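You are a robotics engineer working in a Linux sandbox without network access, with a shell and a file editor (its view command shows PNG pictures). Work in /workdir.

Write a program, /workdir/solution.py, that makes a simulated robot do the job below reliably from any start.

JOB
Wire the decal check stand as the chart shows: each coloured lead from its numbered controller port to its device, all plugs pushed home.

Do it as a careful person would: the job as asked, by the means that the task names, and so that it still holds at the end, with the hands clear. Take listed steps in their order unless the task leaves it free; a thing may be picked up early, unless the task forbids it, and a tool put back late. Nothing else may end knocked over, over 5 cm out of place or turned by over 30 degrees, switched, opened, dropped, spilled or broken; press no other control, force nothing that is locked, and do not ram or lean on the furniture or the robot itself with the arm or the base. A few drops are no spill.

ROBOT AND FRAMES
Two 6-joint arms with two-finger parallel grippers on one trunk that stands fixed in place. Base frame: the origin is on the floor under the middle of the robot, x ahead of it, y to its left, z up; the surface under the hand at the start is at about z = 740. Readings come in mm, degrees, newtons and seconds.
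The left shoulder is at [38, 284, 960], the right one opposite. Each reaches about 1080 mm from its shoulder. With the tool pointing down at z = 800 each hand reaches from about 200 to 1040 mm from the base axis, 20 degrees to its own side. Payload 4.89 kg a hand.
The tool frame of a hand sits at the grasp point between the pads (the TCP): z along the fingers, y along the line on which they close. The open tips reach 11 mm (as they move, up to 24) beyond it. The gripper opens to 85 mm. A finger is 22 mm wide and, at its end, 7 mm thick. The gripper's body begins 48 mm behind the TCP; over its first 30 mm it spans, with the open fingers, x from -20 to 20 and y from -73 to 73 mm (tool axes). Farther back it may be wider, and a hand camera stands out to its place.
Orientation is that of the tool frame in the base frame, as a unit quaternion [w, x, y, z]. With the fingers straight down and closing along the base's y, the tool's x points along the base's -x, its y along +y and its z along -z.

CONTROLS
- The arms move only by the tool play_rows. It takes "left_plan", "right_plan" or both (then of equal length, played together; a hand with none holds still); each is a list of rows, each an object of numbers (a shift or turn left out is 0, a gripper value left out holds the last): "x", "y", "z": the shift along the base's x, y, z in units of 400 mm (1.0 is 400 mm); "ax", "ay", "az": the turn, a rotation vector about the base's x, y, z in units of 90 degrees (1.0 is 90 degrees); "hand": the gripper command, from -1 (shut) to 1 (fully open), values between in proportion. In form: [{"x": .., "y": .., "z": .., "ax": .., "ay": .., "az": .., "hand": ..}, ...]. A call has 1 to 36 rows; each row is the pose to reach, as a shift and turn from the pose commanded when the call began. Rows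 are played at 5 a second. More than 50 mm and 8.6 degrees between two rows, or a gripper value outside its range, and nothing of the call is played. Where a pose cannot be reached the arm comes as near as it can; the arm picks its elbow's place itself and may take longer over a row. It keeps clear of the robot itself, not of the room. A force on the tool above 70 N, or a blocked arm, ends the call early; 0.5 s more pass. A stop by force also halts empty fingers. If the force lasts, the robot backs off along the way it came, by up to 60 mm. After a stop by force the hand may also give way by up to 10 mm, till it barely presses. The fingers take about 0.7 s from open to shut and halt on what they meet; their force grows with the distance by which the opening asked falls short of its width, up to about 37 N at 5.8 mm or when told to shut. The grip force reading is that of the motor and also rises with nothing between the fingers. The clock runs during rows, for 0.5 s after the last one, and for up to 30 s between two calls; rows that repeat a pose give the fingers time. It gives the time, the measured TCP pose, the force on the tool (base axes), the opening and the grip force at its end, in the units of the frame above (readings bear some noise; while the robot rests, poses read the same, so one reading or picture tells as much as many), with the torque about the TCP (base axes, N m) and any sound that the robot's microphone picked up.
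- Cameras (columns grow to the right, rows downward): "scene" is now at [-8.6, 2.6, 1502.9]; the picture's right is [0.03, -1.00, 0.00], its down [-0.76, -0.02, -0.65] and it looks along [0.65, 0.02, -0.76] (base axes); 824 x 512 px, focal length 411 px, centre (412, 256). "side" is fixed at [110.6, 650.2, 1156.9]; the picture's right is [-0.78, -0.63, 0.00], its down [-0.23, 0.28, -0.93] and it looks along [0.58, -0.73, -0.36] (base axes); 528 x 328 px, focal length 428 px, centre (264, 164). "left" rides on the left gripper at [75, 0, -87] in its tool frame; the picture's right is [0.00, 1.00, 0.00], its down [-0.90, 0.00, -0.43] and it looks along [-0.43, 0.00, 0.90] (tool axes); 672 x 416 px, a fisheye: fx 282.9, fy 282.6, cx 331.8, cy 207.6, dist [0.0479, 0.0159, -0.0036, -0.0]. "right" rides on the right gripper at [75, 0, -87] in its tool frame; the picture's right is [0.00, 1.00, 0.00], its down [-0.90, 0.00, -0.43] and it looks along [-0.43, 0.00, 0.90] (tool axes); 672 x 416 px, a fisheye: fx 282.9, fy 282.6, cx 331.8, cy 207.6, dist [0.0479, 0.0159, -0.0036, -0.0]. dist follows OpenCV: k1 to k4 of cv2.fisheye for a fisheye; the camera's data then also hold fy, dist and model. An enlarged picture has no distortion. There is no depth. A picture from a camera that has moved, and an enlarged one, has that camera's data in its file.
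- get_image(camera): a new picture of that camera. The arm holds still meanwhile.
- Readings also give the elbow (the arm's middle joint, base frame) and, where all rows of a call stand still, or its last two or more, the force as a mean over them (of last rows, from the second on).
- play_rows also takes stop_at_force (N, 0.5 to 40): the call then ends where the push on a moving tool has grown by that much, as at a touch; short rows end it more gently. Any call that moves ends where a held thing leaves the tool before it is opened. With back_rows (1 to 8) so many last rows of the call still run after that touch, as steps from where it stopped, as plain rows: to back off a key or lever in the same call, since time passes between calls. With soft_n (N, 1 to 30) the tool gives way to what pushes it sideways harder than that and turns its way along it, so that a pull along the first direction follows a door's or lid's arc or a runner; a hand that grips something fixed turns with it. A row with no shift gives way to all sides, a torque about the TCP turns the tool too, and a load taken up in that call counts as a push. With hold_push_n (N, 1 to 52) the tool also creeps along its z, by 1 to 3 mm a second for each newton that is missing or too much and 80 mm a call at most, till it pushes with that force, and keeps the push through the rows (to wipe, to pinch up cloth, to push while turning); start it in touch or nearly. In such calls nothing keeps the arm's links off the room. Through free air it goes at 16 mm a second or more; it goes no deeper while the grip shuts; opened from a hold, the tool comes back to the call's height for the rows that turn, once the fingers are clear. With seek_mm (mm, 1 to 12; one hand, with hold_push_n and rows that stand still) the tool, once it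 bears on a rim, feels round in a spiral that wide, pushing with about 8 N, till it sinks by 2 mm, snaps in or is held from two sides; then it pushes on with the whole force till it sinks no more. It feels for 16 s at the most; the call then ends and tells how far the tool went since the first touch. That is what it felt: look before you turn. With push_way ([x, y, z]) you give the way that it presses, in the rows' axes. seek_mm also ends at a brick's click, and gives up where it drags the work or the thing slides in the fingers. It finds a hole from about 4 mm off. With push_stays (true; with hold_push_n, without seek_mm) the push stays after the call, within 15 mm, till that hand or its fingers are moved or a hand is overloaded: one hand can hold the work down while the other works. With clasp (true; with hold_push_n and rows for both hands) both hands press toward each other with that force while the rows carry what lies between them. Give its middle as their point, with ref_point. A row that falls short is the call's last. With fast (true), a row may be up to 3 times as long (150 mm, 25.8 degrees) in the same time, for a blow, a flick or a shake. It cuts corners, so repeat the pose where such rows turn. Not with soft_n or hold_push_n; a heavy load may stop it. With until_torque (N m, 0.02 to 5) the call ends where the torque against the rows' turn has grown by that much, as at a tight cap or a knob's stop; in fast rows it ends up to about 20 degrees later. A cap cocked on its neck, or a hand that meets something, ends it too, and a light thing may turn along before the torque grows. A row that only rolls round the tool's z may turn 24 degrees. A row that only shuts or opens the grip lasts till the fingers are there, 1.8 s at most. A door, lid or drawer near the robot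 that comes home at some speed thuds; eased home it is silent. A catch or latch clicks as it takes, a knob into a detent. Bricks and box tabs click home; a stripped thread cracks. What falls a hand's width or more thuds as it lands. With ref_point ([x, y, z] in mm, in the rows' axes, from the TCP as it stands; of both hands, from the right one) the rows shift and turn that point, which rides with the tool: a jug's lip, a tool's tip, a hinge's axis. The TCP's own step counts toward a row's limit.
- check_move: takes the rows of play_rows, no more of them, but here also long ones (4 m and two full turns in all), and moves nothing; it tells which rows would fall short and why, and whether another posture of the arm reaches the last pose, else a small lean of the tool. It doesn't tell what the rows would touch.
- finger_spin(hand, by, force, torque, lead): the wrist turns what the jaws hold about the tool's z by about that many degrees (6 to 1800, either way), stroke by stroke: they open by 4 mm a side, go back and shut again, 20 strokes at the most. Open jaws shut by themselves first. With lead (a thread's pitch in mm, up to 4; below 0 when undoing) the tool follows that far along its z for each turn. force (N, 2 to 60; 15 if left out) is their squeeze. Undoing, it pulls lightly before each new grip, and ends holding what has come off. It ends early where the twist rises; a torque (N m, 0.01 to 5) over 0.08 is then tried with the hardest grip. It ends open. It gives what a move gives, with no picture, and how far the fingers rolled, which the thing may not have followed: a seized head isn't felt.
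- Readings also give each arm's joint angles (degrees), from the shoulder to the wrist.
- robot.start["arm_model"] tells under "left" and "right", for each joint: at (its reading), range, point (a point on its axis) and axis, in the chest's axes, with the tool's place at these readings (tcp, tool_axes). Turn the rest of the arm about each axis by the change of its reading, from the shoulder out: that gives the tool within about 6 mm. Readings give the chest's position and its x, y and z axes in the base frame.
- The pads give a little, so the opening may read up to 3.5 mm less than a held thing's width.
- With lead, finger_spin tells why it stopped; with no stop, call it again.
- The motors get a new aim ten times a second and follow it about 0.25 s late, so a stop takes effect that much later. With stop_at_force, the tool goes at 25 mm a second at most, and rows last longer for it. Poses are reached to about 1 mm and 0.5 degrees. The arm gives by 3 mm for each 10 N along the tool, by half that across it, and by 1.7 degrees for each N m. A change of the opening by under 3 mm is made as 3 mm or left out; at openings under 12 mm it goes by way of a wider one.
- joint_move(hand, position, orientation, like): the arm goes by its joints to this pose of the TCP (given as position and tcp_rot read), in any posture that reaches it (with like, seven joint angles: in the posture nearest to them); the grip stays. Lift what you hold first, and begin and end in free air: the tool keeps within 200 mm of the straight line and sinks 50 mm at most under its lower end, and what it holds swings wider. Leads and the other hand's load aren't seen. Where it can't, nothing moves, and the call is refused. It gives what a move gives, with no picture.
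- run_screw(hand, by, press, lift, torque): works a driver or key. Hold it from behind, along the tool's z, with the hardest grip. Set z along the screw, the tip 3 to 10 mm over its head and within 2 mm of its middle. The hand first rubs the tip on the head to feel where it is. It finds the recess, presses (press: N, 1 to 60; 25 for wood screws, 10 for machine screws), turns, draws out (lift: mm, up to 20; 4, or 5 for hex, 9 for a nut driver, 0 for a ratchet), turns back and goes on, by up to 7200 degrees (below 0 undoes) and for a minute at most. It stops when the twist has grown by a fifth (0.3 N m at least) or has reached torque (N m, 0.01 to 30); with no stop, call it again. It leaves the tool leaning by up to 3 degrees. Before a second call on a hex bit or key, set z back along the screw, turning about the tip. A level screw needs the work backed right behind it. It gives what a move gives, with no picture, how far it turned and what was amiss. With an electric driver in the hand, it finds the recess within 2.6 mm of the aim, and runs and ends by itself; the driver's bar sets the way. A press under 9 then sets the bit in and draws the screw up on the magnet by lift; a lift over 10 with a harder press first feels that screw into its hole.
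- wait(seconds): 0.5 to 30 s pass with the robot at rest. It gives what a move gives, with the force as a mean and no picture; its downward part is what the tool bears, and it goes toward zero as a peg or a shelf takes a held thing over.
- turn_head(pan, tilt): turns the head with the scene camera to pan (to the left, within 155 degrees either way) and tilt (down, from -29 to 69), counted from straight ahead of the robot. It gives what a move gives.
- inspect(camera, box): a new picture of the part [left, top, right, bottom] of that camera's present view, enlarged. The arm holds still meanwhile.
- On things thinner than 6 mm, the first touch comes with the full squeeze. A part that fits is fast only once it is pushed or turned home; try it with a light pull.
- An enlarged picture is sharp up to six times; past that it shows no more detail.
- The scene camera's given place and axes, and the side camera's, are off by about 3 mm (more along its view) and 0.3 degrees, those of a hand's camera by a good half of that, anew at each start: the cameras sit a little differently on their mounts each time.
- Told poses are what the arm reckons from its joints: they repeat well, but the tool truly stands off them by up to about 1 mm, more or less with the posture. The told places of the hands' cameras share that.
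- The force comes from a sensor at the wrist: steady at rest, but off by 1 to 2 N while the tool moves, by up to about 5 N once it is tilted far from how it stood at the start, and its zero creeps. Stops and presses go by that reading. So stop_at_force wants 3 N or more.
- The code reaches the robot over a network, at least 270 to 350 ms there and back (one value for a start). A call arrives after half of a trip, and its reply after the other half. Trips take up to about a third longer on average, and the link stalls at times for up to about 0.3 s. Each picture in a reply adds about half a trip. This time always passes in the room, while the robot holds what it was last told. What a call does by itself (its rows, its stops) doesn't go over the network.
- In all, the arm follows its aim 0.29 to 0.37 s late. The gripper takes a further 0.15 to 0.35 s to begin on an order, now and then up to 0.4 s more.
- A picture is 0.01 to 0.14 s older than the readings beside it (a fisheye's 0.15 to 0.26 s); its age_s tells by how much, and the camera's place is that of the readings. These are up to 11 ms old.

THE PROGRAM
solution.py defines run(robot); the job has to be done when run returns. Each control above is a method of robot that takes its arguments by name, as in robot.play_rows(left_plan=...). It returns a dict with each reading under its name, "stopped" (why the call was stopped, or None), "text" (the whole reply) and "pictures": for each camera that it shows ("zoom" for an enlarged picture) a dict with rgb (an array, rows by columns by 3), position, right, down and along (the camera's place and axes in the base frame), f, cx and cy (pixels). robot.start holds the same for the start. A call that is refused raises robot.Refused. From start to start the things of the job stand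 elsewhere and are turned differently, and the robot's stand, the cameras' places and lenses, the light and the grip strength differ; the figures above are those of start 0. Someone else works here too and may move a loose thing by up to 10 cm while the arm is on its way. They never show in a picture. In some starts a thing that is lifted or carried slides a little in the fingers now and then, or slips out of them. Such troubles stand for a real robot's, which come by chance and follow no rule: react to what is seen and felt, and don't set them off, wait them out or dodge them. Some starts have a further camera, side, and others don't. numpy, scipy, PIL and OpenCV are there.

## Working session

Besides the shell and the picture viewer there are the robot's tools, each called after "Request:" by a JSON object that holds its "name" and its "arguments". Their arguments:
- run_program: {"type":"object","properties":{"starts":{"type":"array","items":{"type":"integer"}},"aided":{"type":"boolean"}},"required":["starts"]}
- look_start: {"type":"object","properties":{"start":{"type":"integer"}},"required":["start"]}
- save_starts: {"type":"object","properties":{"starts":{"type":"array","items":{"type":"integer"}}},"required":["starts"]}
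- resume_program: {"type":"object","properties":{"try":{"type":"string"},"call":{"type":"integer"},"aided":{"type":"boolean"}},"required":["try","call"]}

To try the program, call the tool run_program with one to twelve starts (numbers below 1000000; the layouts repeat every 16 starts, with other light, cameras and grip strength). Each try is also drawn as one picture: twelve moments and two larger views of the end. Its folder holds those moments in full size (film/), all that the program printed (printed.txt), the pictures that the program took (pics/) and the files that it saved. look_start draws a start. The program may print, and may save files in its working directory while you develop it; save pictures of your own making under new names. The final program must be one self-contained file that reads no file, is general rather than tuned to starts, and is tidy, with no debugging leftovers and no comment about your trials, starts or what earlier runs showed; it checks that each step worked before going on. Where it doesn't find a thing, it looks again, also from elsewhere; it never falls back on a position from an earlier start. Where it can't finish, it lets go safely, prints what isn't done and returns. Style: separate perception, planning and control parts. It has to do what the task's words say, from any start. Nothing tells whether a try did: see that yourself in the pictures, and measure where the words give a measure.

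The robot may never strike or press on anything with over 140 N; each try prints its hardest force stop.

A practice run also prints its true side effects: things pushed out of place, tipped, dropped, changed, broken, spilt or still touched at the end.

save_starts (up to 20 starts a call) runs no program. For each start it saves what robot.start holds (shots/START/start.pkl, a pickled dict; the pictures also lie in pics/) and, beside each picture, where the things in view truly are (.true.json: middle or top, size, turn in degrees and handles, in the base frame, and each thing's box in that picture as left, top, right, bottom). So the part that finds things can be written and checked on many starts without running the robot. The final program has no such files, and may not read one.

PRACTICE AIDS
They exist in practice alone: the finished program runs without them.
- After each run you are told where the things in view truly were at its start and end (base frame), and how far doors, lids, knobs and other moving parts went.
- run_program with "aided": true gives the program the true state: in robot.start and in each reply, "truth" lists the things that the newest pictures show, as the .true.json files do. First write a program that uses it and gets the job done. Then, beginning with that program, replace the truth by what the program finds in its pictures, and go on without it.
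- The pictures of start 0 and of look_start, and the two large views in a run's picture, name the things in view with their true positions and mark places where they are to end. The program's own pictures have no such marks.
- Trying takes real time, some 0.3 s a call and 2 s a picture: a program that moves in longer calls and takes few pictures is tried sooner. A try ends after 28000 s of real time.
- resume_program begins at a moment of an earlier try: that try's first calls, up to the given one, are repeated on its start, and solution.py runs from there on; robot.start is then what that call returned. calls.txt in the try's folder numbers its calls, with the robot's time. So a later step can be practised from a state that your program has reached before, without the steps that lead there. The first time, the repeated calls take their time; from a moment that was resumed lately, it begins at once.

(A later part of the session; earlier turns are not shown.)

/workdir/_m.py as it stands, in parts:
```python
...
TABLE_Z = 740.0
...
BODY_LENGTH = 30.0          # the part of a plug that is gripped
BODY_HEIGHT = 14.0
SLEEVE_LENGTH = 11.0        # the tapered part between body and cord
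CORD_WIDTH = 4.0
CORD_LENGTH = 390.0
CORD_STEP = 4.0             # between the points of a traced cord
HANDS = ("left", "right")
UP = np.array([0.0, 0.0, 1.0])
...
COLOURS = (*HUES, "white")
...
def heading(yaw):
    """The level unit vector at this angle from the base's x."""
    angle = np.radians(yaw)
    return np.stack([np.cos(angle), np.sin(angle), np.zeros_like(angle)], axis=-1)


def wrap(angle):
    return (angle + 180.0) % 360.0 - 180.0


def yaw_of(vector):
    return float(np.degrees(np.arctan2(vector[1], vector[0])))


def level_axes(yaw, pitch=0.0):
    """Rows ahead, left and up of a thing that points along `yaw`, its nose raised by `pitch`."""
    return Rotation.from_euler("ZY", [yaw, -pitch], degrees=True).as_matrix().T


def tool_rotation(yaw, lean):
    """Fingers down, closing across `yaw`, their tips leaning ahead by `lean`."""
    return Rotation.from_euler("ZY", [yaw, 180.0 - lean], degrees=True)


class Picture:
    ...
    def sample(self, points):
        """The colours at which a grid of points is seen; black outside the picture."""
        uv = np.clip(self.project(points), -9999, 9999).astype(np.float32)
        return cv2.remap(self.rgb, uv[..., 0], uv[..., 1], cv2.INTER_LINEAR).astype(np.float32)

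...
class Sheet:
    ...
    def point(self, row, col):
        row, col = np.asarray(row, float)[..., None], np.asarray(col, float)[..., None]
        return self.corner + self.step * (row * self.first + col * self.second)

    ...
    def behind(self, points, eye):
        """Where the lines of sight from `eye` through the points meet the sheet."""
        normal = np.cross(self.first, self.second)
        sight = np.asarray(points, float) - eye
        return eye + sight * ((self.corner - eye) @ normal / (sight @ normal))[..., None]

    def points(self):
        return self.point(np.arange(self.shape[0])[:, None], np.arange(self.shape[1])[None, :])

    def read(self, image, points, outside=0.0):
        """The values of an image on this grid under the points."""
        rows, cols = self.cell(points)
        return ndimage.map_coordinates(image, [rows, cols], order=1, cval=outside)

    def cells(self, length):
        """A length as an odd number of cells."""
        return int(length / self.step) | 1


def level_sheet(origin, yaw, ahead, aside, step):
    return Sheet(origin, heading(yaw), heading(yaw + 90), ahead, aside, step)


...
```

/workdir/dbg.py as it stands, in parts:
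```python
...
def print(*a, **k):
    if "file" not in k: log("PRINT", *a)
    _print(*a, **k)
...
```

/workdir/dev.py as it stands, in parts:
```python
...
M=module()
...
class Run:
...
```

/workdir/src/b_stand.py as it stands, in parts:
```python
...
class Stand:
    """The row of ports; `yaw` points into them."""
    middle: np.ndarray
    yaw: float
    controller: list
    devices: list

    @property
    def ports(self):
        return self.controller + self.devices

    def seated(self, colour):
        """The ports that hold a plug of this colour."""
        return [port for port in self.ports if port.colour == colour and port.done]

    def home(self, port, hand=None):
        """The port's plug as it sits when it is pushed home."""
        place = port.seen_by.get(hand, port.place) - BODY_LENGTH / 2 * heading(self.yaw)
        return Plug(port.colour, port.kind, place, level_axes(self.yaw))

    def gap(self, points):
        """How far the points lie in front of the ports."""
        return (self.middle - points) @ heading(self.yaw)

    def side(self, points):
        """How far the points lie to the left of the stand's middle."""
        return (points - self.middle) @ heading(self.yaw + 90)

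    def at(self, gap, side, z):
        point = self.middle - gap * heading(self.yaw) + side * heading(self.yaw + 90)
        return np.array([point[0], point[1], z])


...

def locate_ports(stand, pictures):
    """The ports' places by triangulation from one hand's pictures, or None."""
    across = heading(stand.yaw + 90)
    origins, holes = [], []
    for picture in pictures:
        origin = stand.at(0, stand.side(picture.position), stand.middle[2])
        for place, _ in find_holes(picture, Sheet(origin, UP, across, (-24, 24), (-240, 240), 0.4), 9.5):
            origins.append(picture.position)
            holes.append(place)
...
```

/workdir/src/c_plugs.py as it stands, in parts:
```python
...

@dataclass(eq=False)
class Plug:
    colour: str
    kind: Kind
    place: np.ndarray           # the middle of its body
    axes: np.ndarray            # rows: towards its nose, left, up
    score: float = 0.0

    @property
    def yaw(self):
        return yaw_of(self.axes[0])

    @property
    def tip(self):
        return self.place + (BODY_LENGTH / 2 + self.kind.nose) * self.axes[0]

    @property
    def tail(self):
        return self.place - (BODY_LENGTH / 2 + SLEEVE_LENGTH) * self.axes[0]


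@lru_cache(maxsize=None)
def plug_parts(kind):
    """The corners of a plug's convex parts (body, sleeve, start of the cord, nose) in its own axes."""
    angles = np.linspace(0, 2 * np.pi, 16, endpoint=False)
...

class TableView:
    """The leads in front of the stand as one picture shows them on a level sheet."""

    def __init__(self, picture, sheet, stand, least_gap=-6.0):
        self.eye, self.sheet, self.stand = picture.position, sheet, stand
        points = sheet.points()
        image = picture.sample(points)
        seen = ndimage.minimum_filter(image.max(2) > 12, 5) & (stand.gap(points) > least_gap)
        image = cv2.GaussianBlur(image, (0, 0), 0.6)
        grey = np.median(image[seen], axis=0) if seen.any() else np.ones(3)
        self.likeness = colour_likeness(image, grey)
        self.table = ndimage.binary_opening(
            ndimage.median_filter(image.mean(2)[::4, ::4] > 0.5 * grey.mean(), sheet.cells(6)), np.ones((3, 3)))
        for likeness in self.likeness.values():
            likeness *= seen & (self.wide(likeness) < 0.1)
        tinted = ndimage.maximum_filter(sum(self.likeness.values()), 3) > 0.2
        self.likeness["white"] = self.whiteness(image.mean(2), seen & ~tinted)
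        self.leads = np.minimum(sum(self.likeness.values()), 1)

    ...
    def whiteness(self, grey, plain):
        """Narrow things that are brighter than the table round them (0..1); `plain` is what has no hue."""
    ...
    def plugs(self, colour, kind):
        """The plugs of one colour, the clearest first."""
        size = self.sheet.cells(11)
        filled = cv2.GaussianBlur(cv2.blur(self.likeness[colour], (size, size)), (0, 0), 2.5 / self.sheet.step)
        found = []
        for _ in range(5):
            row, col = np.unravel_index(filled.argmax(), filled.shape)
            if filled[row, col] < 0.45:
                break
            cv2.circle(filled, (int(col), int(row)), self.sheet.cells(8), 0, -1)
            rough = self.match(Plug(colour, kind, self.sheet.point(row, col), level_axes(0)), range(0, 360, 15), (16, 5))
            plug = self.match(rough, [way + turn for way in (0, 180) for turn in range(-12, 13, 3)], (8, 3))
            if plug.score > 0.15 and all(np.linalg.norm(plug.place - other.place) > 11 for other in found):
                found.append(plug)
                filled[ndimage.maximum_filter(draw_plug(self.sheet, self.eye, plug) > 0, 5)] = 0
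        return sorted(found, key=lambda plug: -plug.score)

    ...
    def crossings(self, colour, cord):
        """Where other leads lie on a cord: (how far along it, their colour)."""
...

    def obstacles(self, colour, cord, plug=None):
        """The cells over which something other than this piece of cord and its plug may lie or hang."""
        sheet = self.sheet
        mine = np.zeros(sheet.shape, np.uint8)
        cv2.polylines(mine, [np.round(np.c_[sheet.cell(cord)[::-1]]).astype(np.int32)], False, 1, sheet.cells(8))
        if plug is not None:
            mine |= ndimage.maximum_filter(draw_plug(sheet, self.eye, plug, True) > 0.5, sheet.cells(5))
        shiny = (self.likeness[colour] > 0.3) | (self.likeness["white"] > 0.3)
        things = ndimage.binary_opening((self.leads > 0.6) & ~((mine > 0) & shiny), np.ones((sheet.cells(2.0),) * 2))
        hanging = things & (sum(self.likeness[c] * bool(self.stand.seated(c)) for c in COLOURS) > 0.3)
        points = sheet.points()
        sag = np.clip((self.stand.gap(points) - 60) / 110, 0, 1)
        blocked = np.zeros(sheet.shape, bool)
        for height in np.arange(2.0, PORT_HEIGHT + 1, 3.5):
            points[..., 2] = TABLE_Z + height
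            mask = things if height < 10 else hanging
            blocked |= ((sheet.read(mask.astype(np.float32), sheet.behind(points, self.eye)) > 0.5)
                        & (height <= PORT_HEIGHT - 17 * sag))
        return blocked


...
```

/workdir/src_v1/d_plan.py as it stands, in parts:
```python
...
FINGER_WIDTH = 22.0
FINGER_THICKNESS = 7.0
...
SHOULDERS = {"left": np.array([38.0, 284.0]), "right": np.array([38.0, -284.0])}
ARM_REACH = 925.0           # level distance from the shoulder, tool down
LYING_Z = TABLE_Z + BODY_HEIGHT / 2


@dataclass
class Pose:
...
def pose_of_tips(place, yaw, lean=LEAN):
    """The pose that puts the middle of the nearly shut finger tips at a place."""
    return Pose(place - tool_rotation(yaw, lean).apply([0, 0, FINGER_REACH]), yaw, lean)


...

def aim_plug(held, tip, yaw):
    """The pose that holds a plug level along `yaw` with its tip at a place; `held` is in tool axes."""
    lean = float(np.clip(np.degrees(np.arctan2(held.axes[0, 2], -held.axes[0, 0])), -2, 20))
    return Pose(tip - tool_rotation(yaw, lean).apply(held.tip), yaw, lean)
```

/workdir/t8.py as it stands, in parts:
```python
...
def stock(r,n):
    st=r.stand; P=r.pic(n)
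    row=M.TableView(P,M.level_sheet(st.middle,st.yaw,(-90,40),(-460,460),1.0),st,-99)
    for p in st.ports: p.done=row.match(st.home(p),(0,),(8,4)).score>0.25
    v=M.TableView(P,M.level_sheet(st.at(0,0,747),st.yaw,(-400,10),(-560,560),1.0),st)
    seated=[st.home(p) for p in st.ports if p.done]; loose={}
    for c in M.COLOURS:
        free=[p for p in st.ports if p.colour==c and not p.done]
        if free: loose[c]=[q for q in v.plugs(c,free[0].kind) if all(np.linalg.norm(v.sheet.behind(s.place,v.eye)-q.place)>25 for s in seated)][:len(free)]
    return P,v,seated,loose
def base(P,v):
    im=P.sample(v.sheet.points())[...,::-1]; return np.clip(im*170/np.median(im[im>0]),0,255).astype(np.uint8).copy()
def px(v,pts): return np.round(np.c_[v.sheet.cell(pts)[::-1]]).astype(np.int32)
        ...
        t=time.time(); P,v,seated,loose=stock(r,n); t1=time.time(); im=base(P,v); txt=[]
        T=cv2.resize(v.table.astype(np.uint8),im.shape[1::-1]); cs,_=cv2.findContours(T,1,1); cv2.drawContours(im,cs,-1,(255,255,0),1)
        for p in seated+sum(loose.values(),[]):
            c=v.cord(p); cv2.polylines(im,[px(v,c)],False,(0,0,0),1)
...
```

View /workdir/v/a.png

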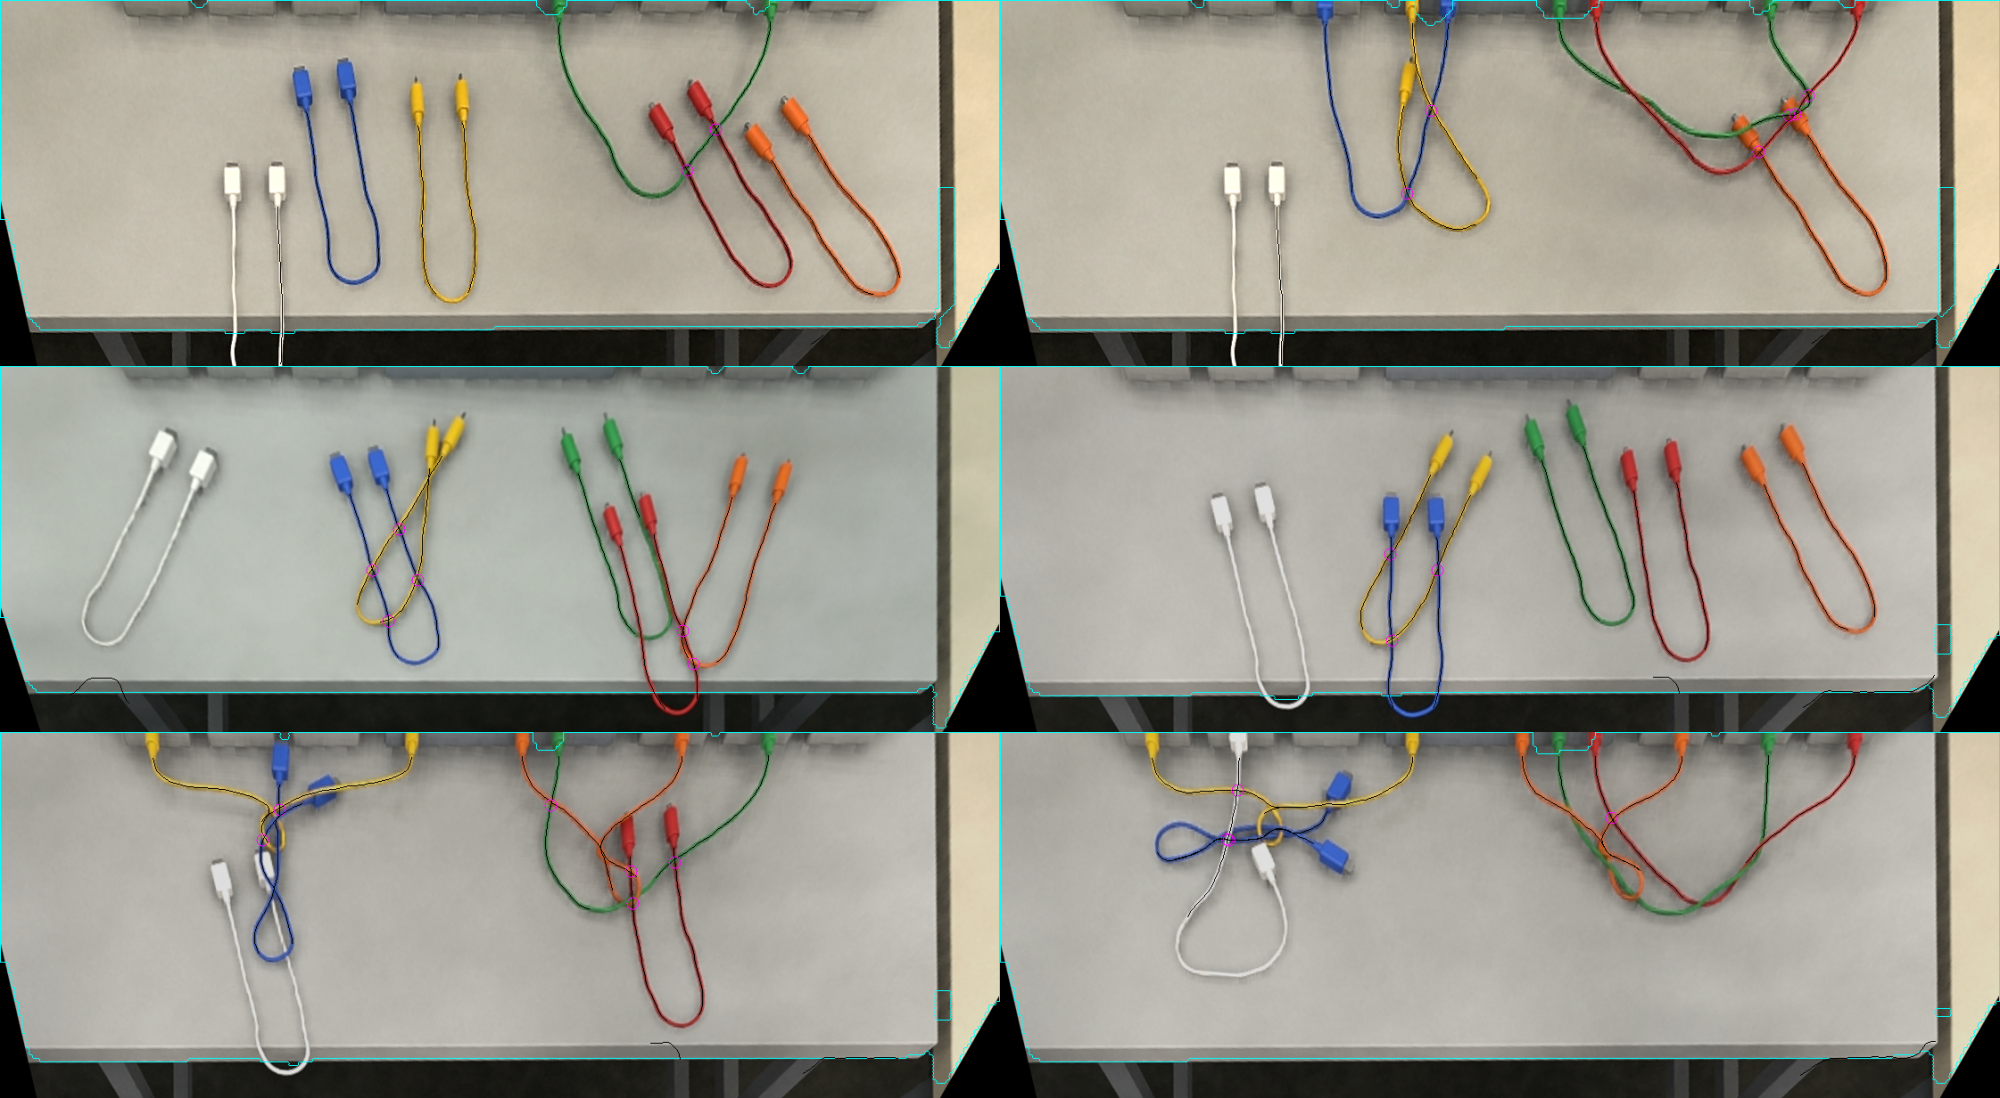

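```bash
cd /workdir && python3 - <<'E'
c=open('src/c_plugs.py').read()
c=c.replace('''        self.table = ndimage.binary_opening(
            ndimage.median_filter(image.mean(2)[::4, ::4] > 0.5 * grey.mean(), sheet.cells(6)), np.ones((3, 3)))
''','')
c=c.replace('''self.whiteness(image.mean(2), seen & ~tinted)
''','''self.whiteness(image.mean(2), seen & ~tinted) * (image.mean(2) > 0.85 * grey.mean())
''')
c=c.replace('''        found = []
        for part, in ndimage.find_objects(ndimage.label(hidden)[0]):
            shares = {other: self.sheet.read(self.likeness[other], points[part]).sum() for other in COLOURS}
            found += [(along[part][-1], other) for other, share in shares.items()
                      if other != colour and share > max(0.6, 0.5 * max(shares.values()))]
        return found
''','''        found = []
        for other in set(COLOURS) - {colour}:
            near = self.sheet.read(cv2.blur(self.likeness[other], (self.sheet.cells(13),) * 2), points) > 0.16
            over = hidden & near & (self.sheet.read(self.likeness[other], points) > 0.4)
            found += [(distance, other) for distance in along[over & ~np.r_[over[1:], False]]]
        return sorted(found)
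''')
open('src/c_plugs.py','w').write(c)
b=open('src/b_stand.py').read()
b=b.replace('''    devices: list
''','''    devices: list
    room: float = 0.0           # from the ports to the table's front edge
''')
b=b.replace('''def locate_ports(''','''def measure_room(picture, stand):
    """How far the table reaches from the ports towards the robot."""
    sheet = level_sheet(stand.at(0, 0, TABLE_Z), stand.yaw + 180, (100, 450), (-350, 350), 2.0)
    light = np.median(picture.sample(sheet.points()).mean(2), axis=1)
    beyond = np.flatnonzero(light < 0.82 * np.median(light[:50]))
    return float(stand.gap(sheet.point(beyond[0] if len(beyond) else len(light), 0)))


def locate_ports(''')
open('src/b_stand.py','w').write(b)
t=open('t8.py').read()
t=t.replace("        T=cv2.resize(v.table.astype(np.uint8),im.shape[1::-1]); cs,_=cv2.findContours(T,1,1); cv2.drawContours(im,cs,-1,(255,255,0),1)\n","        txt.append(str(round(M.measure_room(P,r.stand))))\n").replace("(-400,10)","(-360,10)")
open('t8.py','w').write(t)
E
python3 t8.py 2:43,113 0:15 13:15,99,163 15:15,43; python3 t7.py '007_*' 2>&1 | cut -c1-700
```

```text
2 43 2.0 0.3 340 | r-181 196 [(35, 'g')] | r-223 196 [(13, 'g')] | o-289 196 [] | o-330 196 [] | y92 196 [] | y42 196 [] | b171 196 [] | b220 196 [] | w248 140 [] | w298 140 []
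2 113 1.1 0.3 340 | o-275 196 [(1, 'r')] | o-330 196 [] | y104 196 [(102, 'b')] | w249 140 [] | w298 140 []
0 15 1.9 0.3 340 | r-126 180 [] | r-166 192 [(152, 'o')] | o-266 196 [(163, 'r')] | o-315 196 [] | y52 196 [] | y75 196 [] | g-79 196 [] | g-127 72 [] | b135 196 [(47, 'y'), (108, 'y')] | b177 196 [(89, 'y'), (149, 'y')] | w378 196 [] | w334 196 []
13 15 1.5 0.3 342 | r-145 196 [] | r-193 196 [] | o-284 196 [] | o-327 196 [] | y21 196 [(92, 'b')] | y65 196 [(99, 'b')] | g-85 196 [] | g-38 196 [] | b121 180 [(117, 'y')] | b71 180 [] | w262 196 [] | w310 188 []
13 99 1.1 0.2 340 | r-192 196 [(14, 'g')] | r-142 196 [(19, 'o'), (43, 'o'), (53, 'o')] | b246 196 [(28, 'y'), (66, 'y')] | b199 196 [] | w310 188 [] | w261 196 [(5, 'b'), (72, 'b')]
13 163 0.7 0.3 340 | b187 196 [(104, 'w')] | b180 196 [(127, 'w')] | w266 196 []
15 15 2.0 0.3 342 | r-128 196 [] | r-169 196 [] | o-327 124 [] | o-281 108 [] | y63 196 [(180, 'b')] | y105 196 [(88, 'b'), (149, 'b')] | g-75 196 [] | g-25 196 [] | b177 196 [(87, 'y')] | b223 196 [] | w280 196 [] | w328 196 []
15 43 1.6 0.3 342 | o-326 124 [] | o-281 108 [] | y63 196 [(180, 'b')] | y105 196 [(88, 'b'), (149, 'b')] | g-75 196 [] | g-25 196 [] | b178 196 [(88, 'y')] | b223 196 [] | w280 196 [] | w328 196 []
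runs/007_start0 15s 0.37 | 29s 0.34 | 43s 0.37 | 45l 0.76
runs/007_start13 15s 0.55 | 29s 0.54 | 43s 0.55 | 57s 0.54 | 71s 0.54 | 85s 0.54 | 99s 0.00 | 121s 0.60 | 135s 0.60 | 149s 0.59 | 151l 0.77 | 163s 0.00 | 165r 0.59
runs/007_start15 15s 0.53 | 29s 0.53 | 43s 0.53 | 57s 0.53 | 71s 0.52 | 73l 0.61[0.26, 0.19] | 85s 0.59 | 87r 0.64
runs/007_start2 15s 0.52 | 29s 0.52 | 43s 0.51 | 57s 0.48 | 71s 0.52 | 85s 0.51 | 99s 0.52 | 113s 0.52 | 115l 0.74 | 127s 0.38 | 129r 0.68
```

```bash
cd /workdir && python3 - <<'E'
c=open('src/c_plugs.py').read()
c=c.replace('''class TableView:
''','''@dataclass
class LooseEnd:
    """A plug that isn't plugged in, its half of the cord, and the leads that lie on that."""
    plug: Plug
    cord: np.ndarray
    crossings: list


class Obstacles:
    """The cells of a level sheet over which something lies or hangs."""

    def __init__(self, sheet, blocked):
        self.sheet, self.blocked = sheet, blocked.astype(np.float32)
        self.clearance = cv2.distanceTransform((~blocked).astype(np.uint8), cv2.DIST_L2, 3) * sheet.step

    def area(self, place, yaw, ahead, aside):
        return int(np.sum(self.sheet.read(self.blocked, level_sheet(place, yaw, ahead, aside, 1.0).points()) > 0.5))

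    def distance(self, points):
        return self.sheet.read(self.clearance, points, outside=50.0)


class TableView:
''')
c=c.replace("        return blocked\n","        return Obstacles(sheet, blocked)\n")
c=c.replace('''    def obstacles(self''','''    def far_end(self, plug):
        """A guess at the lead's other plug: where the cord from this one ends, or None."""
        cord = self.cord(plug, CORD_LENGTH + 60)
        if len(cord) * CORD_STEP < CORD_LENGTH / 2:
            return None
        return replace(plug, place=cord[-4], axes=level_axes(yaw_of(cord[-1] - cord[-7])), score=0.0)

    def loose_ends(self):
        """For each colour that has free ports, its loose ends."""
        stand, ends = self.stand, {}
        taken = [self.sheet.behind(stand.home(port).place, self.eye) for port in stand.ports if port.done]
        for colour in COLOURS:
            free = stand.free(colour)
            if not free:
                continue
            plugs = [plug for plug in self.plugs(colour, free[0].kind)
                     if all(np.linalg.norm(place - plug.place) > 20 for place in taken)][:len(free)]
            known = plugs + [stand.home(port) for port in stand.seated(colour)]
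            if len(known) == 1:
                plugs += filter(None, [self.far_end(known[0])])
            cords = [self.cord(plug) for plug in plugs]
            ends[colour] = [LooseEnd(plug, cord, self.crossings(colour, cord)) for plug, cord in zip(plugs, cords)]
        return ends

    def obstacles(self''')
c=c.replace('''"""The cells over which something other than this piece of cord and its plug may lie or hang."""''','''"""All that may lie or hang in the fingers' way, but for this piece of cord and its plug."""''')
open('src/c_plugs.py','w').write(c)
b=open('src/b_stand.py').read()
b=b.replace('''    def home(self''','''    def free(self, colour):
        """The ports that wait for a plug of this colour, from the right to the left."""
        return sorted((port for port in self.ports if port.colour == colour and not port.done),
                      key=lambda port: self.side(port.place))

    def home(self''')
open('src/b_stand.py','w').write(b)
d=open('src/d_plan.py').read()
d=d[:d.index('@dataclass\nclass Grasp')]+'''def aim_plug(held, tip, yaw):
    """The pose that holds a plug level along `yaw` with its tip at a place; `held` is in tool axes."""
    lean = float(np.clip(np.degrees(np.arctan2(held.axes[0, 2], -held.axes[0, 0])), -2, 20))
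    return Pose(tip - tool_rotation(yaw, lean).apply(held.tip), yaw, lean)


def stretch(hand, *places):
    return max(np.linalg.norm(place[:2] - SHOULDERS[hand]) for place in places)


def best_hand(*places):
    return min(HANDS, key=lambda hand: stretch(hand, *places))


def hand_has_room(stand, place, yaw):
    """Whether a hand that reaches down here keeps off the stand and the plugs in it."""
    turn, gap = np.radians(yaw - stand.yaw), stand.gap(place)
    if gap < 24 + 33 * abs(np.sin(turn)) + 70 * max(-np.cos(turn), 0):
        return False
    return all(np.hypot(max(gap - 28, 0), stand.side(place) - stand.side(port.place)) > 38
               for port in stand.ports if port.done)


def finger_clutter(obstacles, place, yaw, opening):
    """The area of the things that the fingers would land on or sweep together."""
    along, across = FINGER_WIDTH / 2 + 1.5, opening / 2 + FINGER_THICKNESS + 1.5
    return obstacles.area(place, yaw, (-along, along), (-across, across))


@dataclass
class Grasp:
    """How the fingers take a plug or a cord; `clutter` is the area of what is in their way."""
    pose: Pose
    opening: float
    clutter: float
    cost: float


def plan_grasp(stand, obstacles, plug):
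    """The grasp of a plug that keeps the fingers off all else, or at least above the cords on the table."""
    end, half = BODY_LENGTH / 2, plug.kind.width / 2
    on_it = (obstacles.area(plug.place, plug.yaw, (-end, end + plug.kind.nose), (-half, half))
             + obstacles.area(plug.place, plug.yaw, (-end - SLEEVE_LENGTH, -end), (-5, 5)))
    grasps = []
    for ahead in (-3.0, 1.0, -7.0):
        for play, aside in ((6, 0), (4, 0), (5, 2.5), (5, -2.5), (2.5, 0)):
            place, opening = plug.place + [ahead, aside, 0] @ plug.axes, 2 * (half + play)
            beside = finger_clutter(obstacles, place, plug.yaw, opening)
            place[2] = TABLE_Z + (CORD_WIDTH + 0.6 if beside > LITTLE else 1.5)
            clutter = beside + on_it + 200 * (not hand_has_room(stand, place, plug.yaw))
            cost = (0.05 * (6 - play) + 0.04 * abs(aside) + 0.05 * abs(ahead + 3)
                    + (clutter > LITTLE) * (0.5 + clutter / 200))
            grasps.append(Grasp(pose_of_tips(place, plug.yaw), opening, clutter, cost))
    return min(grasps, key=lambda grasp: grasp.cost)


def plan_pinches(stand, obstacles, cord):
    """The grasps of a cord at those of its points where the fingers have room: {index: grasp}."""
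    pinches = {}
    for index in range(3, len(cord) - 3):
        before, after = cord[index] - cord[index - 3], cord[index + 3] - cord[index]
        yaw = stand.yaw + wrap(2 * (yaw_of(before + after) - stand.yaw)) / 2
        place = np.array([*cord[index - 2:index + 3, :2].mean(0), TABLE_Z + 0.8])
        if hand_has_room(stand, place, yaw) and stand.gap(place) < stand.room - 8:
            clutter = finger_clutter(obstacles, place, yaw, PINCH_OPENING)
            cost = ((clutter > LITTLE) * (1 + clutter / 40) + max(26 - obstacles.distance(place[None])[0], 0) / 20
                    + abs(wrap(yaw_of(after) - yaw_of(before))) / 60)
            pinches[index] = Grasp(pose_of_tips(place, yaw, 0.0), PINCH_OPENING, clutter, cost)
    return pinches


def trail(chain, ways, step, count):
    """Drag the first point of a chain along each of the ways; yields how the chains lie after each step."""
    links = np.linalg.norm(np.diff(chain, axis=0), axis=1)
    chains = np.repeat(chain[None], len(ways), axis=0)
    for _ in range(count):
        chains[:, 0] += step * ways
        for k, link in enumerate(links):
            slack = chains[:, k + 1] - chains[:, k]
            chains[:, k + 1] = chains[:, k] + slack * link / (np.linalg.norm(slack, axis=1)[:, None] + 1e-9)
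        yield chains


@dataclass
class Pull:
    """Pinch a cord at `start`, where it runs away from its plug along `yaw`, and draw it to `goal`."""
    start: np.ndarray
    yaw: float
    goal: np.ndarray
    cost: float


def plan_pull(stand, obstacles, end, port):
    """The pull at its cord that draws a plug out from under other leads to a free place, or None."""
    plug, cord = end.plug, end.cord
    beyond = max([0] + [distance + 14 for distance, _ in end.crossings if distance < 140])
    costs = {index: pinch.cost + index * CORD_STEP / 150 + 2 * (index * CORD_STEP < beyond)
             for index, pinch in plan_pinches(stand, obstacles, cord).items() if index * CORD_STEP >= 24}
    half_width = max(abs(stand.side(other.place)) for other in stand.ports) + 50
    turns, pulls = np.arange(-105, 106, 15), []
    for index in sorted(costs, key=costs.get)[:12:3]:
        yaw = yaw_of(cord[index + 3] - cord[index - 3])
        chain = np.vstack([cord[index:0:-2], cord[0], plug.place]) * [1, 1, 0] + LYING_Z * UP
        on_the_way = costs[index] + (turns / 120) ** 2
        for count, chains in enumerate(trail(chain, heading(yaw + turns), 5.0, 40), 1):
            pinch, place = chains[:, 0], chains[:, -1]
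            axis = (place - chains[:, -2]) / np.linalg.norm(place - chains[:, -2], axis=1)[:, None]
            on_the_way = on_the_way + 0.012 + 0.2 * (obstacles.distance(pinch) < 10)
            clearance = np.min([obstacles.distance(place + ahead * axis) for ahead in (-18, 0, 16)], axis=0)
            strays = np.c_[85 - stand.gap(place), stand.gap(place) - stand.room + 55, 100 - stand.gap(pinch),
                           stand.gap(pinch) - stand.room, np.abs(stand.side(chains)).max(1) - half_width]
            for other in stand.seated(plug.colour):
                slack = CORD_LENGTH - 50 - index * CORD_STEP
                strays = np.c_[strays, np.linalg.norm(pinch - stand.home(other).tail, axis=1) - slack]
            cost = (on_the_way + np.maximum(38 - clearance, 0) / 9 + 1.2 * (obstacles.distance(chains).min(1) < 5)
                    + np.maximum(strays, 0).sum(1) / 15 + 0.6 * (1 - axis @ heading(stand.yaw))
                    + np.linalg.norm(place - port.place, axis=1) / 600)
            if count >= 7:
                pulls.append(Pull(cord[index], yaw, pinch[cost.argmin()].copy(), cost.min()))
    return min(pulls, key=lambda pull: pull.cost, default=None)


def under_arc(stand, ports, place):
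    """Whether a plug at this place would lie under or inside the cord between two ports."""
    right, left = sorted(stand.side(port.place) for port in ports)
    half = (left - right) / 2
    off_middle = max(abs(stand.side(place) - right - half) - 25, 0) / half
    depth = np.sqrt(max(CORD_LENGTH ** 2 / 4 - half ** 2, 0))
    return off_middle < 1 and stand.gap(place) < 70 + depth * (1 - off_middle ** 1.7)


def is_hooked(stand, end, port):
    """Whether carrying this plug to the port would wind its cord round one that is plugged in."""
    for distance, colour in end.crossings:
        sides = [stand.side(other.place) for other in stand.seated(colour)]
        if sides and distance < 140 and not min(sides) < stand.side(port.place) < max(sides):
            return True
    return False


@dataclass
class Step:
    end: LooseEnd
    port: Port
    obstacles: Obstacles
    cost: float


def plan_steps(view, loose, setbacks, pulls):
    """The plugs that could be put in next, the most promising first.

    A lead that is begun is finished first. Else the one goes first that lies on top and whose cord will
    cover the fewest loose plugs, and of its plugs the one that need not be carried across the other.
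    `setbacks` and `pulls` count for each port what has been tried.
    """
    stand, steps = view.stand, []
    for colour, ends in loose.items():
        ports = stand.free(colour)
        ends = sorted(ends, key=lambda end: stand.side(end.cord[len(end.cord) // 2:]).mean())
        others = [end.plug.place for other in loose if other != colour for end in loose[other]]
        lead_cost = -3.0
        if len(ports) == 2:
            lead_cost = (0.5 * sum(under_arc(stand, ports, place) for place in others)
                         + sum(1.6 - distance / 200 for end in ends for distance, other in end.crossings
                               if not stand.seated(other)))
        if ends and len(ends) < len(ports):
            ports.sort(key=lambda port: np.linalg.norm(port.place - ends[0].plug.place))
        for end, port in zip(ends, ports):
            plug = end.plug
            obstacles = view.obstacles(colour, end.cord[:20], plug)
            cost = (lead_cost + min(plan_grasp(stand, obstacles, plug).cost, 1.0) + 0.5 * is_hooked(stand, end, port)
                    + stand.gap(plug.place) / 400 + 1.5 * setbacks[port] + 0.5 * max(pulls[port] - 1, 0)
                    + 2 * (plug.score < 0.2))
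            if len(ends) == 2:
                other = ends[end is ends[0]].plug
                beyond = (stand.side(port.place) - stand.side(other.place)) * (1 if end is ends[0] else -1)
                cost += np.clip((beyond + 45) / 20, 0, 3) + np.linalg.norm(plug.place - port.place) / 1000
            steps.append(Step(end, port, obstacles, cost))
    return sorted(steps, key=lambda step: step.cost)
'''
d=d.replace('''LYING_Z = TABLE_Z + BODY_HEIGHT / 2
''','''LYING_Z = TABLE_Z + BODY_HEIGHT / 2
PINCH_OPENING = 15.0
LITTLE = 4                  # mm2 of clutter that count as none
''')
open('src/d_plan.py','w').write(d)
E
cat > t9.py <<'E'
from t8 import *
from collections import Counter
out=[]
for a in sys.argv[1:]:
    d,ns=a.split(':'); r=Run(d if '_' in d else '007_start'+d); st=r.stand
    for n in map(int,ns.split(',')):
        P,v,seated,_=stock(r,n); st.room=M.measure_room(P,st); t=time.time()
        loose=v.loose_ends(); steps=M.plan_steps(v,loose,Counter(),Counter()); t1=time.time(); im=base(P,v); txt=[]
        im[steps[0].obstacles.blocked>0]=im[steps[0].obstacles.blocked>0]*0.75
        for k,s in enumerate(steps):
            p=s.end.plug; g=M.plan_grasp(st,s.obstacles,p); h=M.is_hooked(st,s.end,s.port)
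            txt.append('%s%d>%d %.1f%s%s'%(p.colour[0],st.side(p.place),st.side(s.port.place),s.cost,' H'*h,' c%d'%g.clutter*(g.clutter>4)))
            if h or g.clutter>4:
                u=M.plan_pull(st,v.obstacles(p.colour,s.end.cord,p),s.end,s.port)
                if u:
                    q=px(v,np.array([u.start,u.goal])); cv2.arrowedLine(im,tuple(map(int,q[0])),tuple(map(int,q[1])),(255,0,255),2); txt[-1]+=' p%.1f'%u.cost
        print(d,n,round(t1-t,1),round(time.time()-t1,1),' | '.join(txt))
        out.append(im[::-1,::-1].copy())
sheet(out,'v/a.png',1000,2)
E
python3 t9.py 2:15,43,113,141,213 0:15 13:15,99
```

```text
2 15 4.3 0.1 b171>59 0.8 | g-84>-59 1.3 | g-134>-289 1.4 | b220>194 1.9 | y91>383 2.1 | o-290>-19 2.2 | r-223>-384 2.4 | r-180>-99 2.5 | w248>19 2.8 | w298>289 2.9 | y41>99 4.5 | o-330>-194 5.0
2 43 3.7 0.3 o-289>-19 1.2 | b171>59 1.3 | r-181>-99 1.5 | r-223>-384 1.9 H p1.6 | y92>383 2.1 | b220>194 2.4 | w248>19 2.8 | w298>289 2.9 | o-330>-194 4.0 | y42>99 4.5
2 113 1.8 0.8 y104>383 -1.3 H c369 p5.0 | w249>19 1.3 | w298>289 1.5 | o-275>-19 2.1 H c176 p1.2 | o-330>-194 4.5 c313 p0.8
2 141 1.2 0.8 y104>383 -1.3 H c370 p5.7 | o-275>-19 2.1 H c170 p1.2 | o-330>-194 4.5 c353 p0.8
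2 213 1.0 0.6 o-225>-19 -1.8 c974 p4.5 | r-320>-384 -1.5 H c440 p14.8
0 15 4.0 0.6 g-79>-59 1.8 | g-127>-288 1.9 | w334>19 2.6 | r-126>-99 2.9 | r-166>-382 3.0 | o-266>-19 3.3 | y52>384 3.5 c104 p5.4 | w378>289 5.3 | b135>59 5.8 | b177>194 5.8 | o-315>-194 6.3 | y75>99 6.3 c246 p1.7
13 15 3.9 0.6 g-85>-288 1.8 | r-145>-99 1.9 | r-193>-382 2.0 | o-284>-19 2.5 | w262>19 2.6 | g-38>-59 2.7 | b71>59 2.8 c16 p2.3 | b121>193 3.1 c69 p6.6 | w310>288 3.5 | y65>382 3.8 | o-327>-193 5.3 | y21>99 6.7
13 99 2.0 1.4 b246>59 0.7 H p4.3 | r-192>-382 0.9 H p0.7 | r-142>-99 1.4 c392 p1.8 | b199>193 4.2 c379 p7.0 | w310>288 5.3 | w261>19 7.5 c469 p2.3
```

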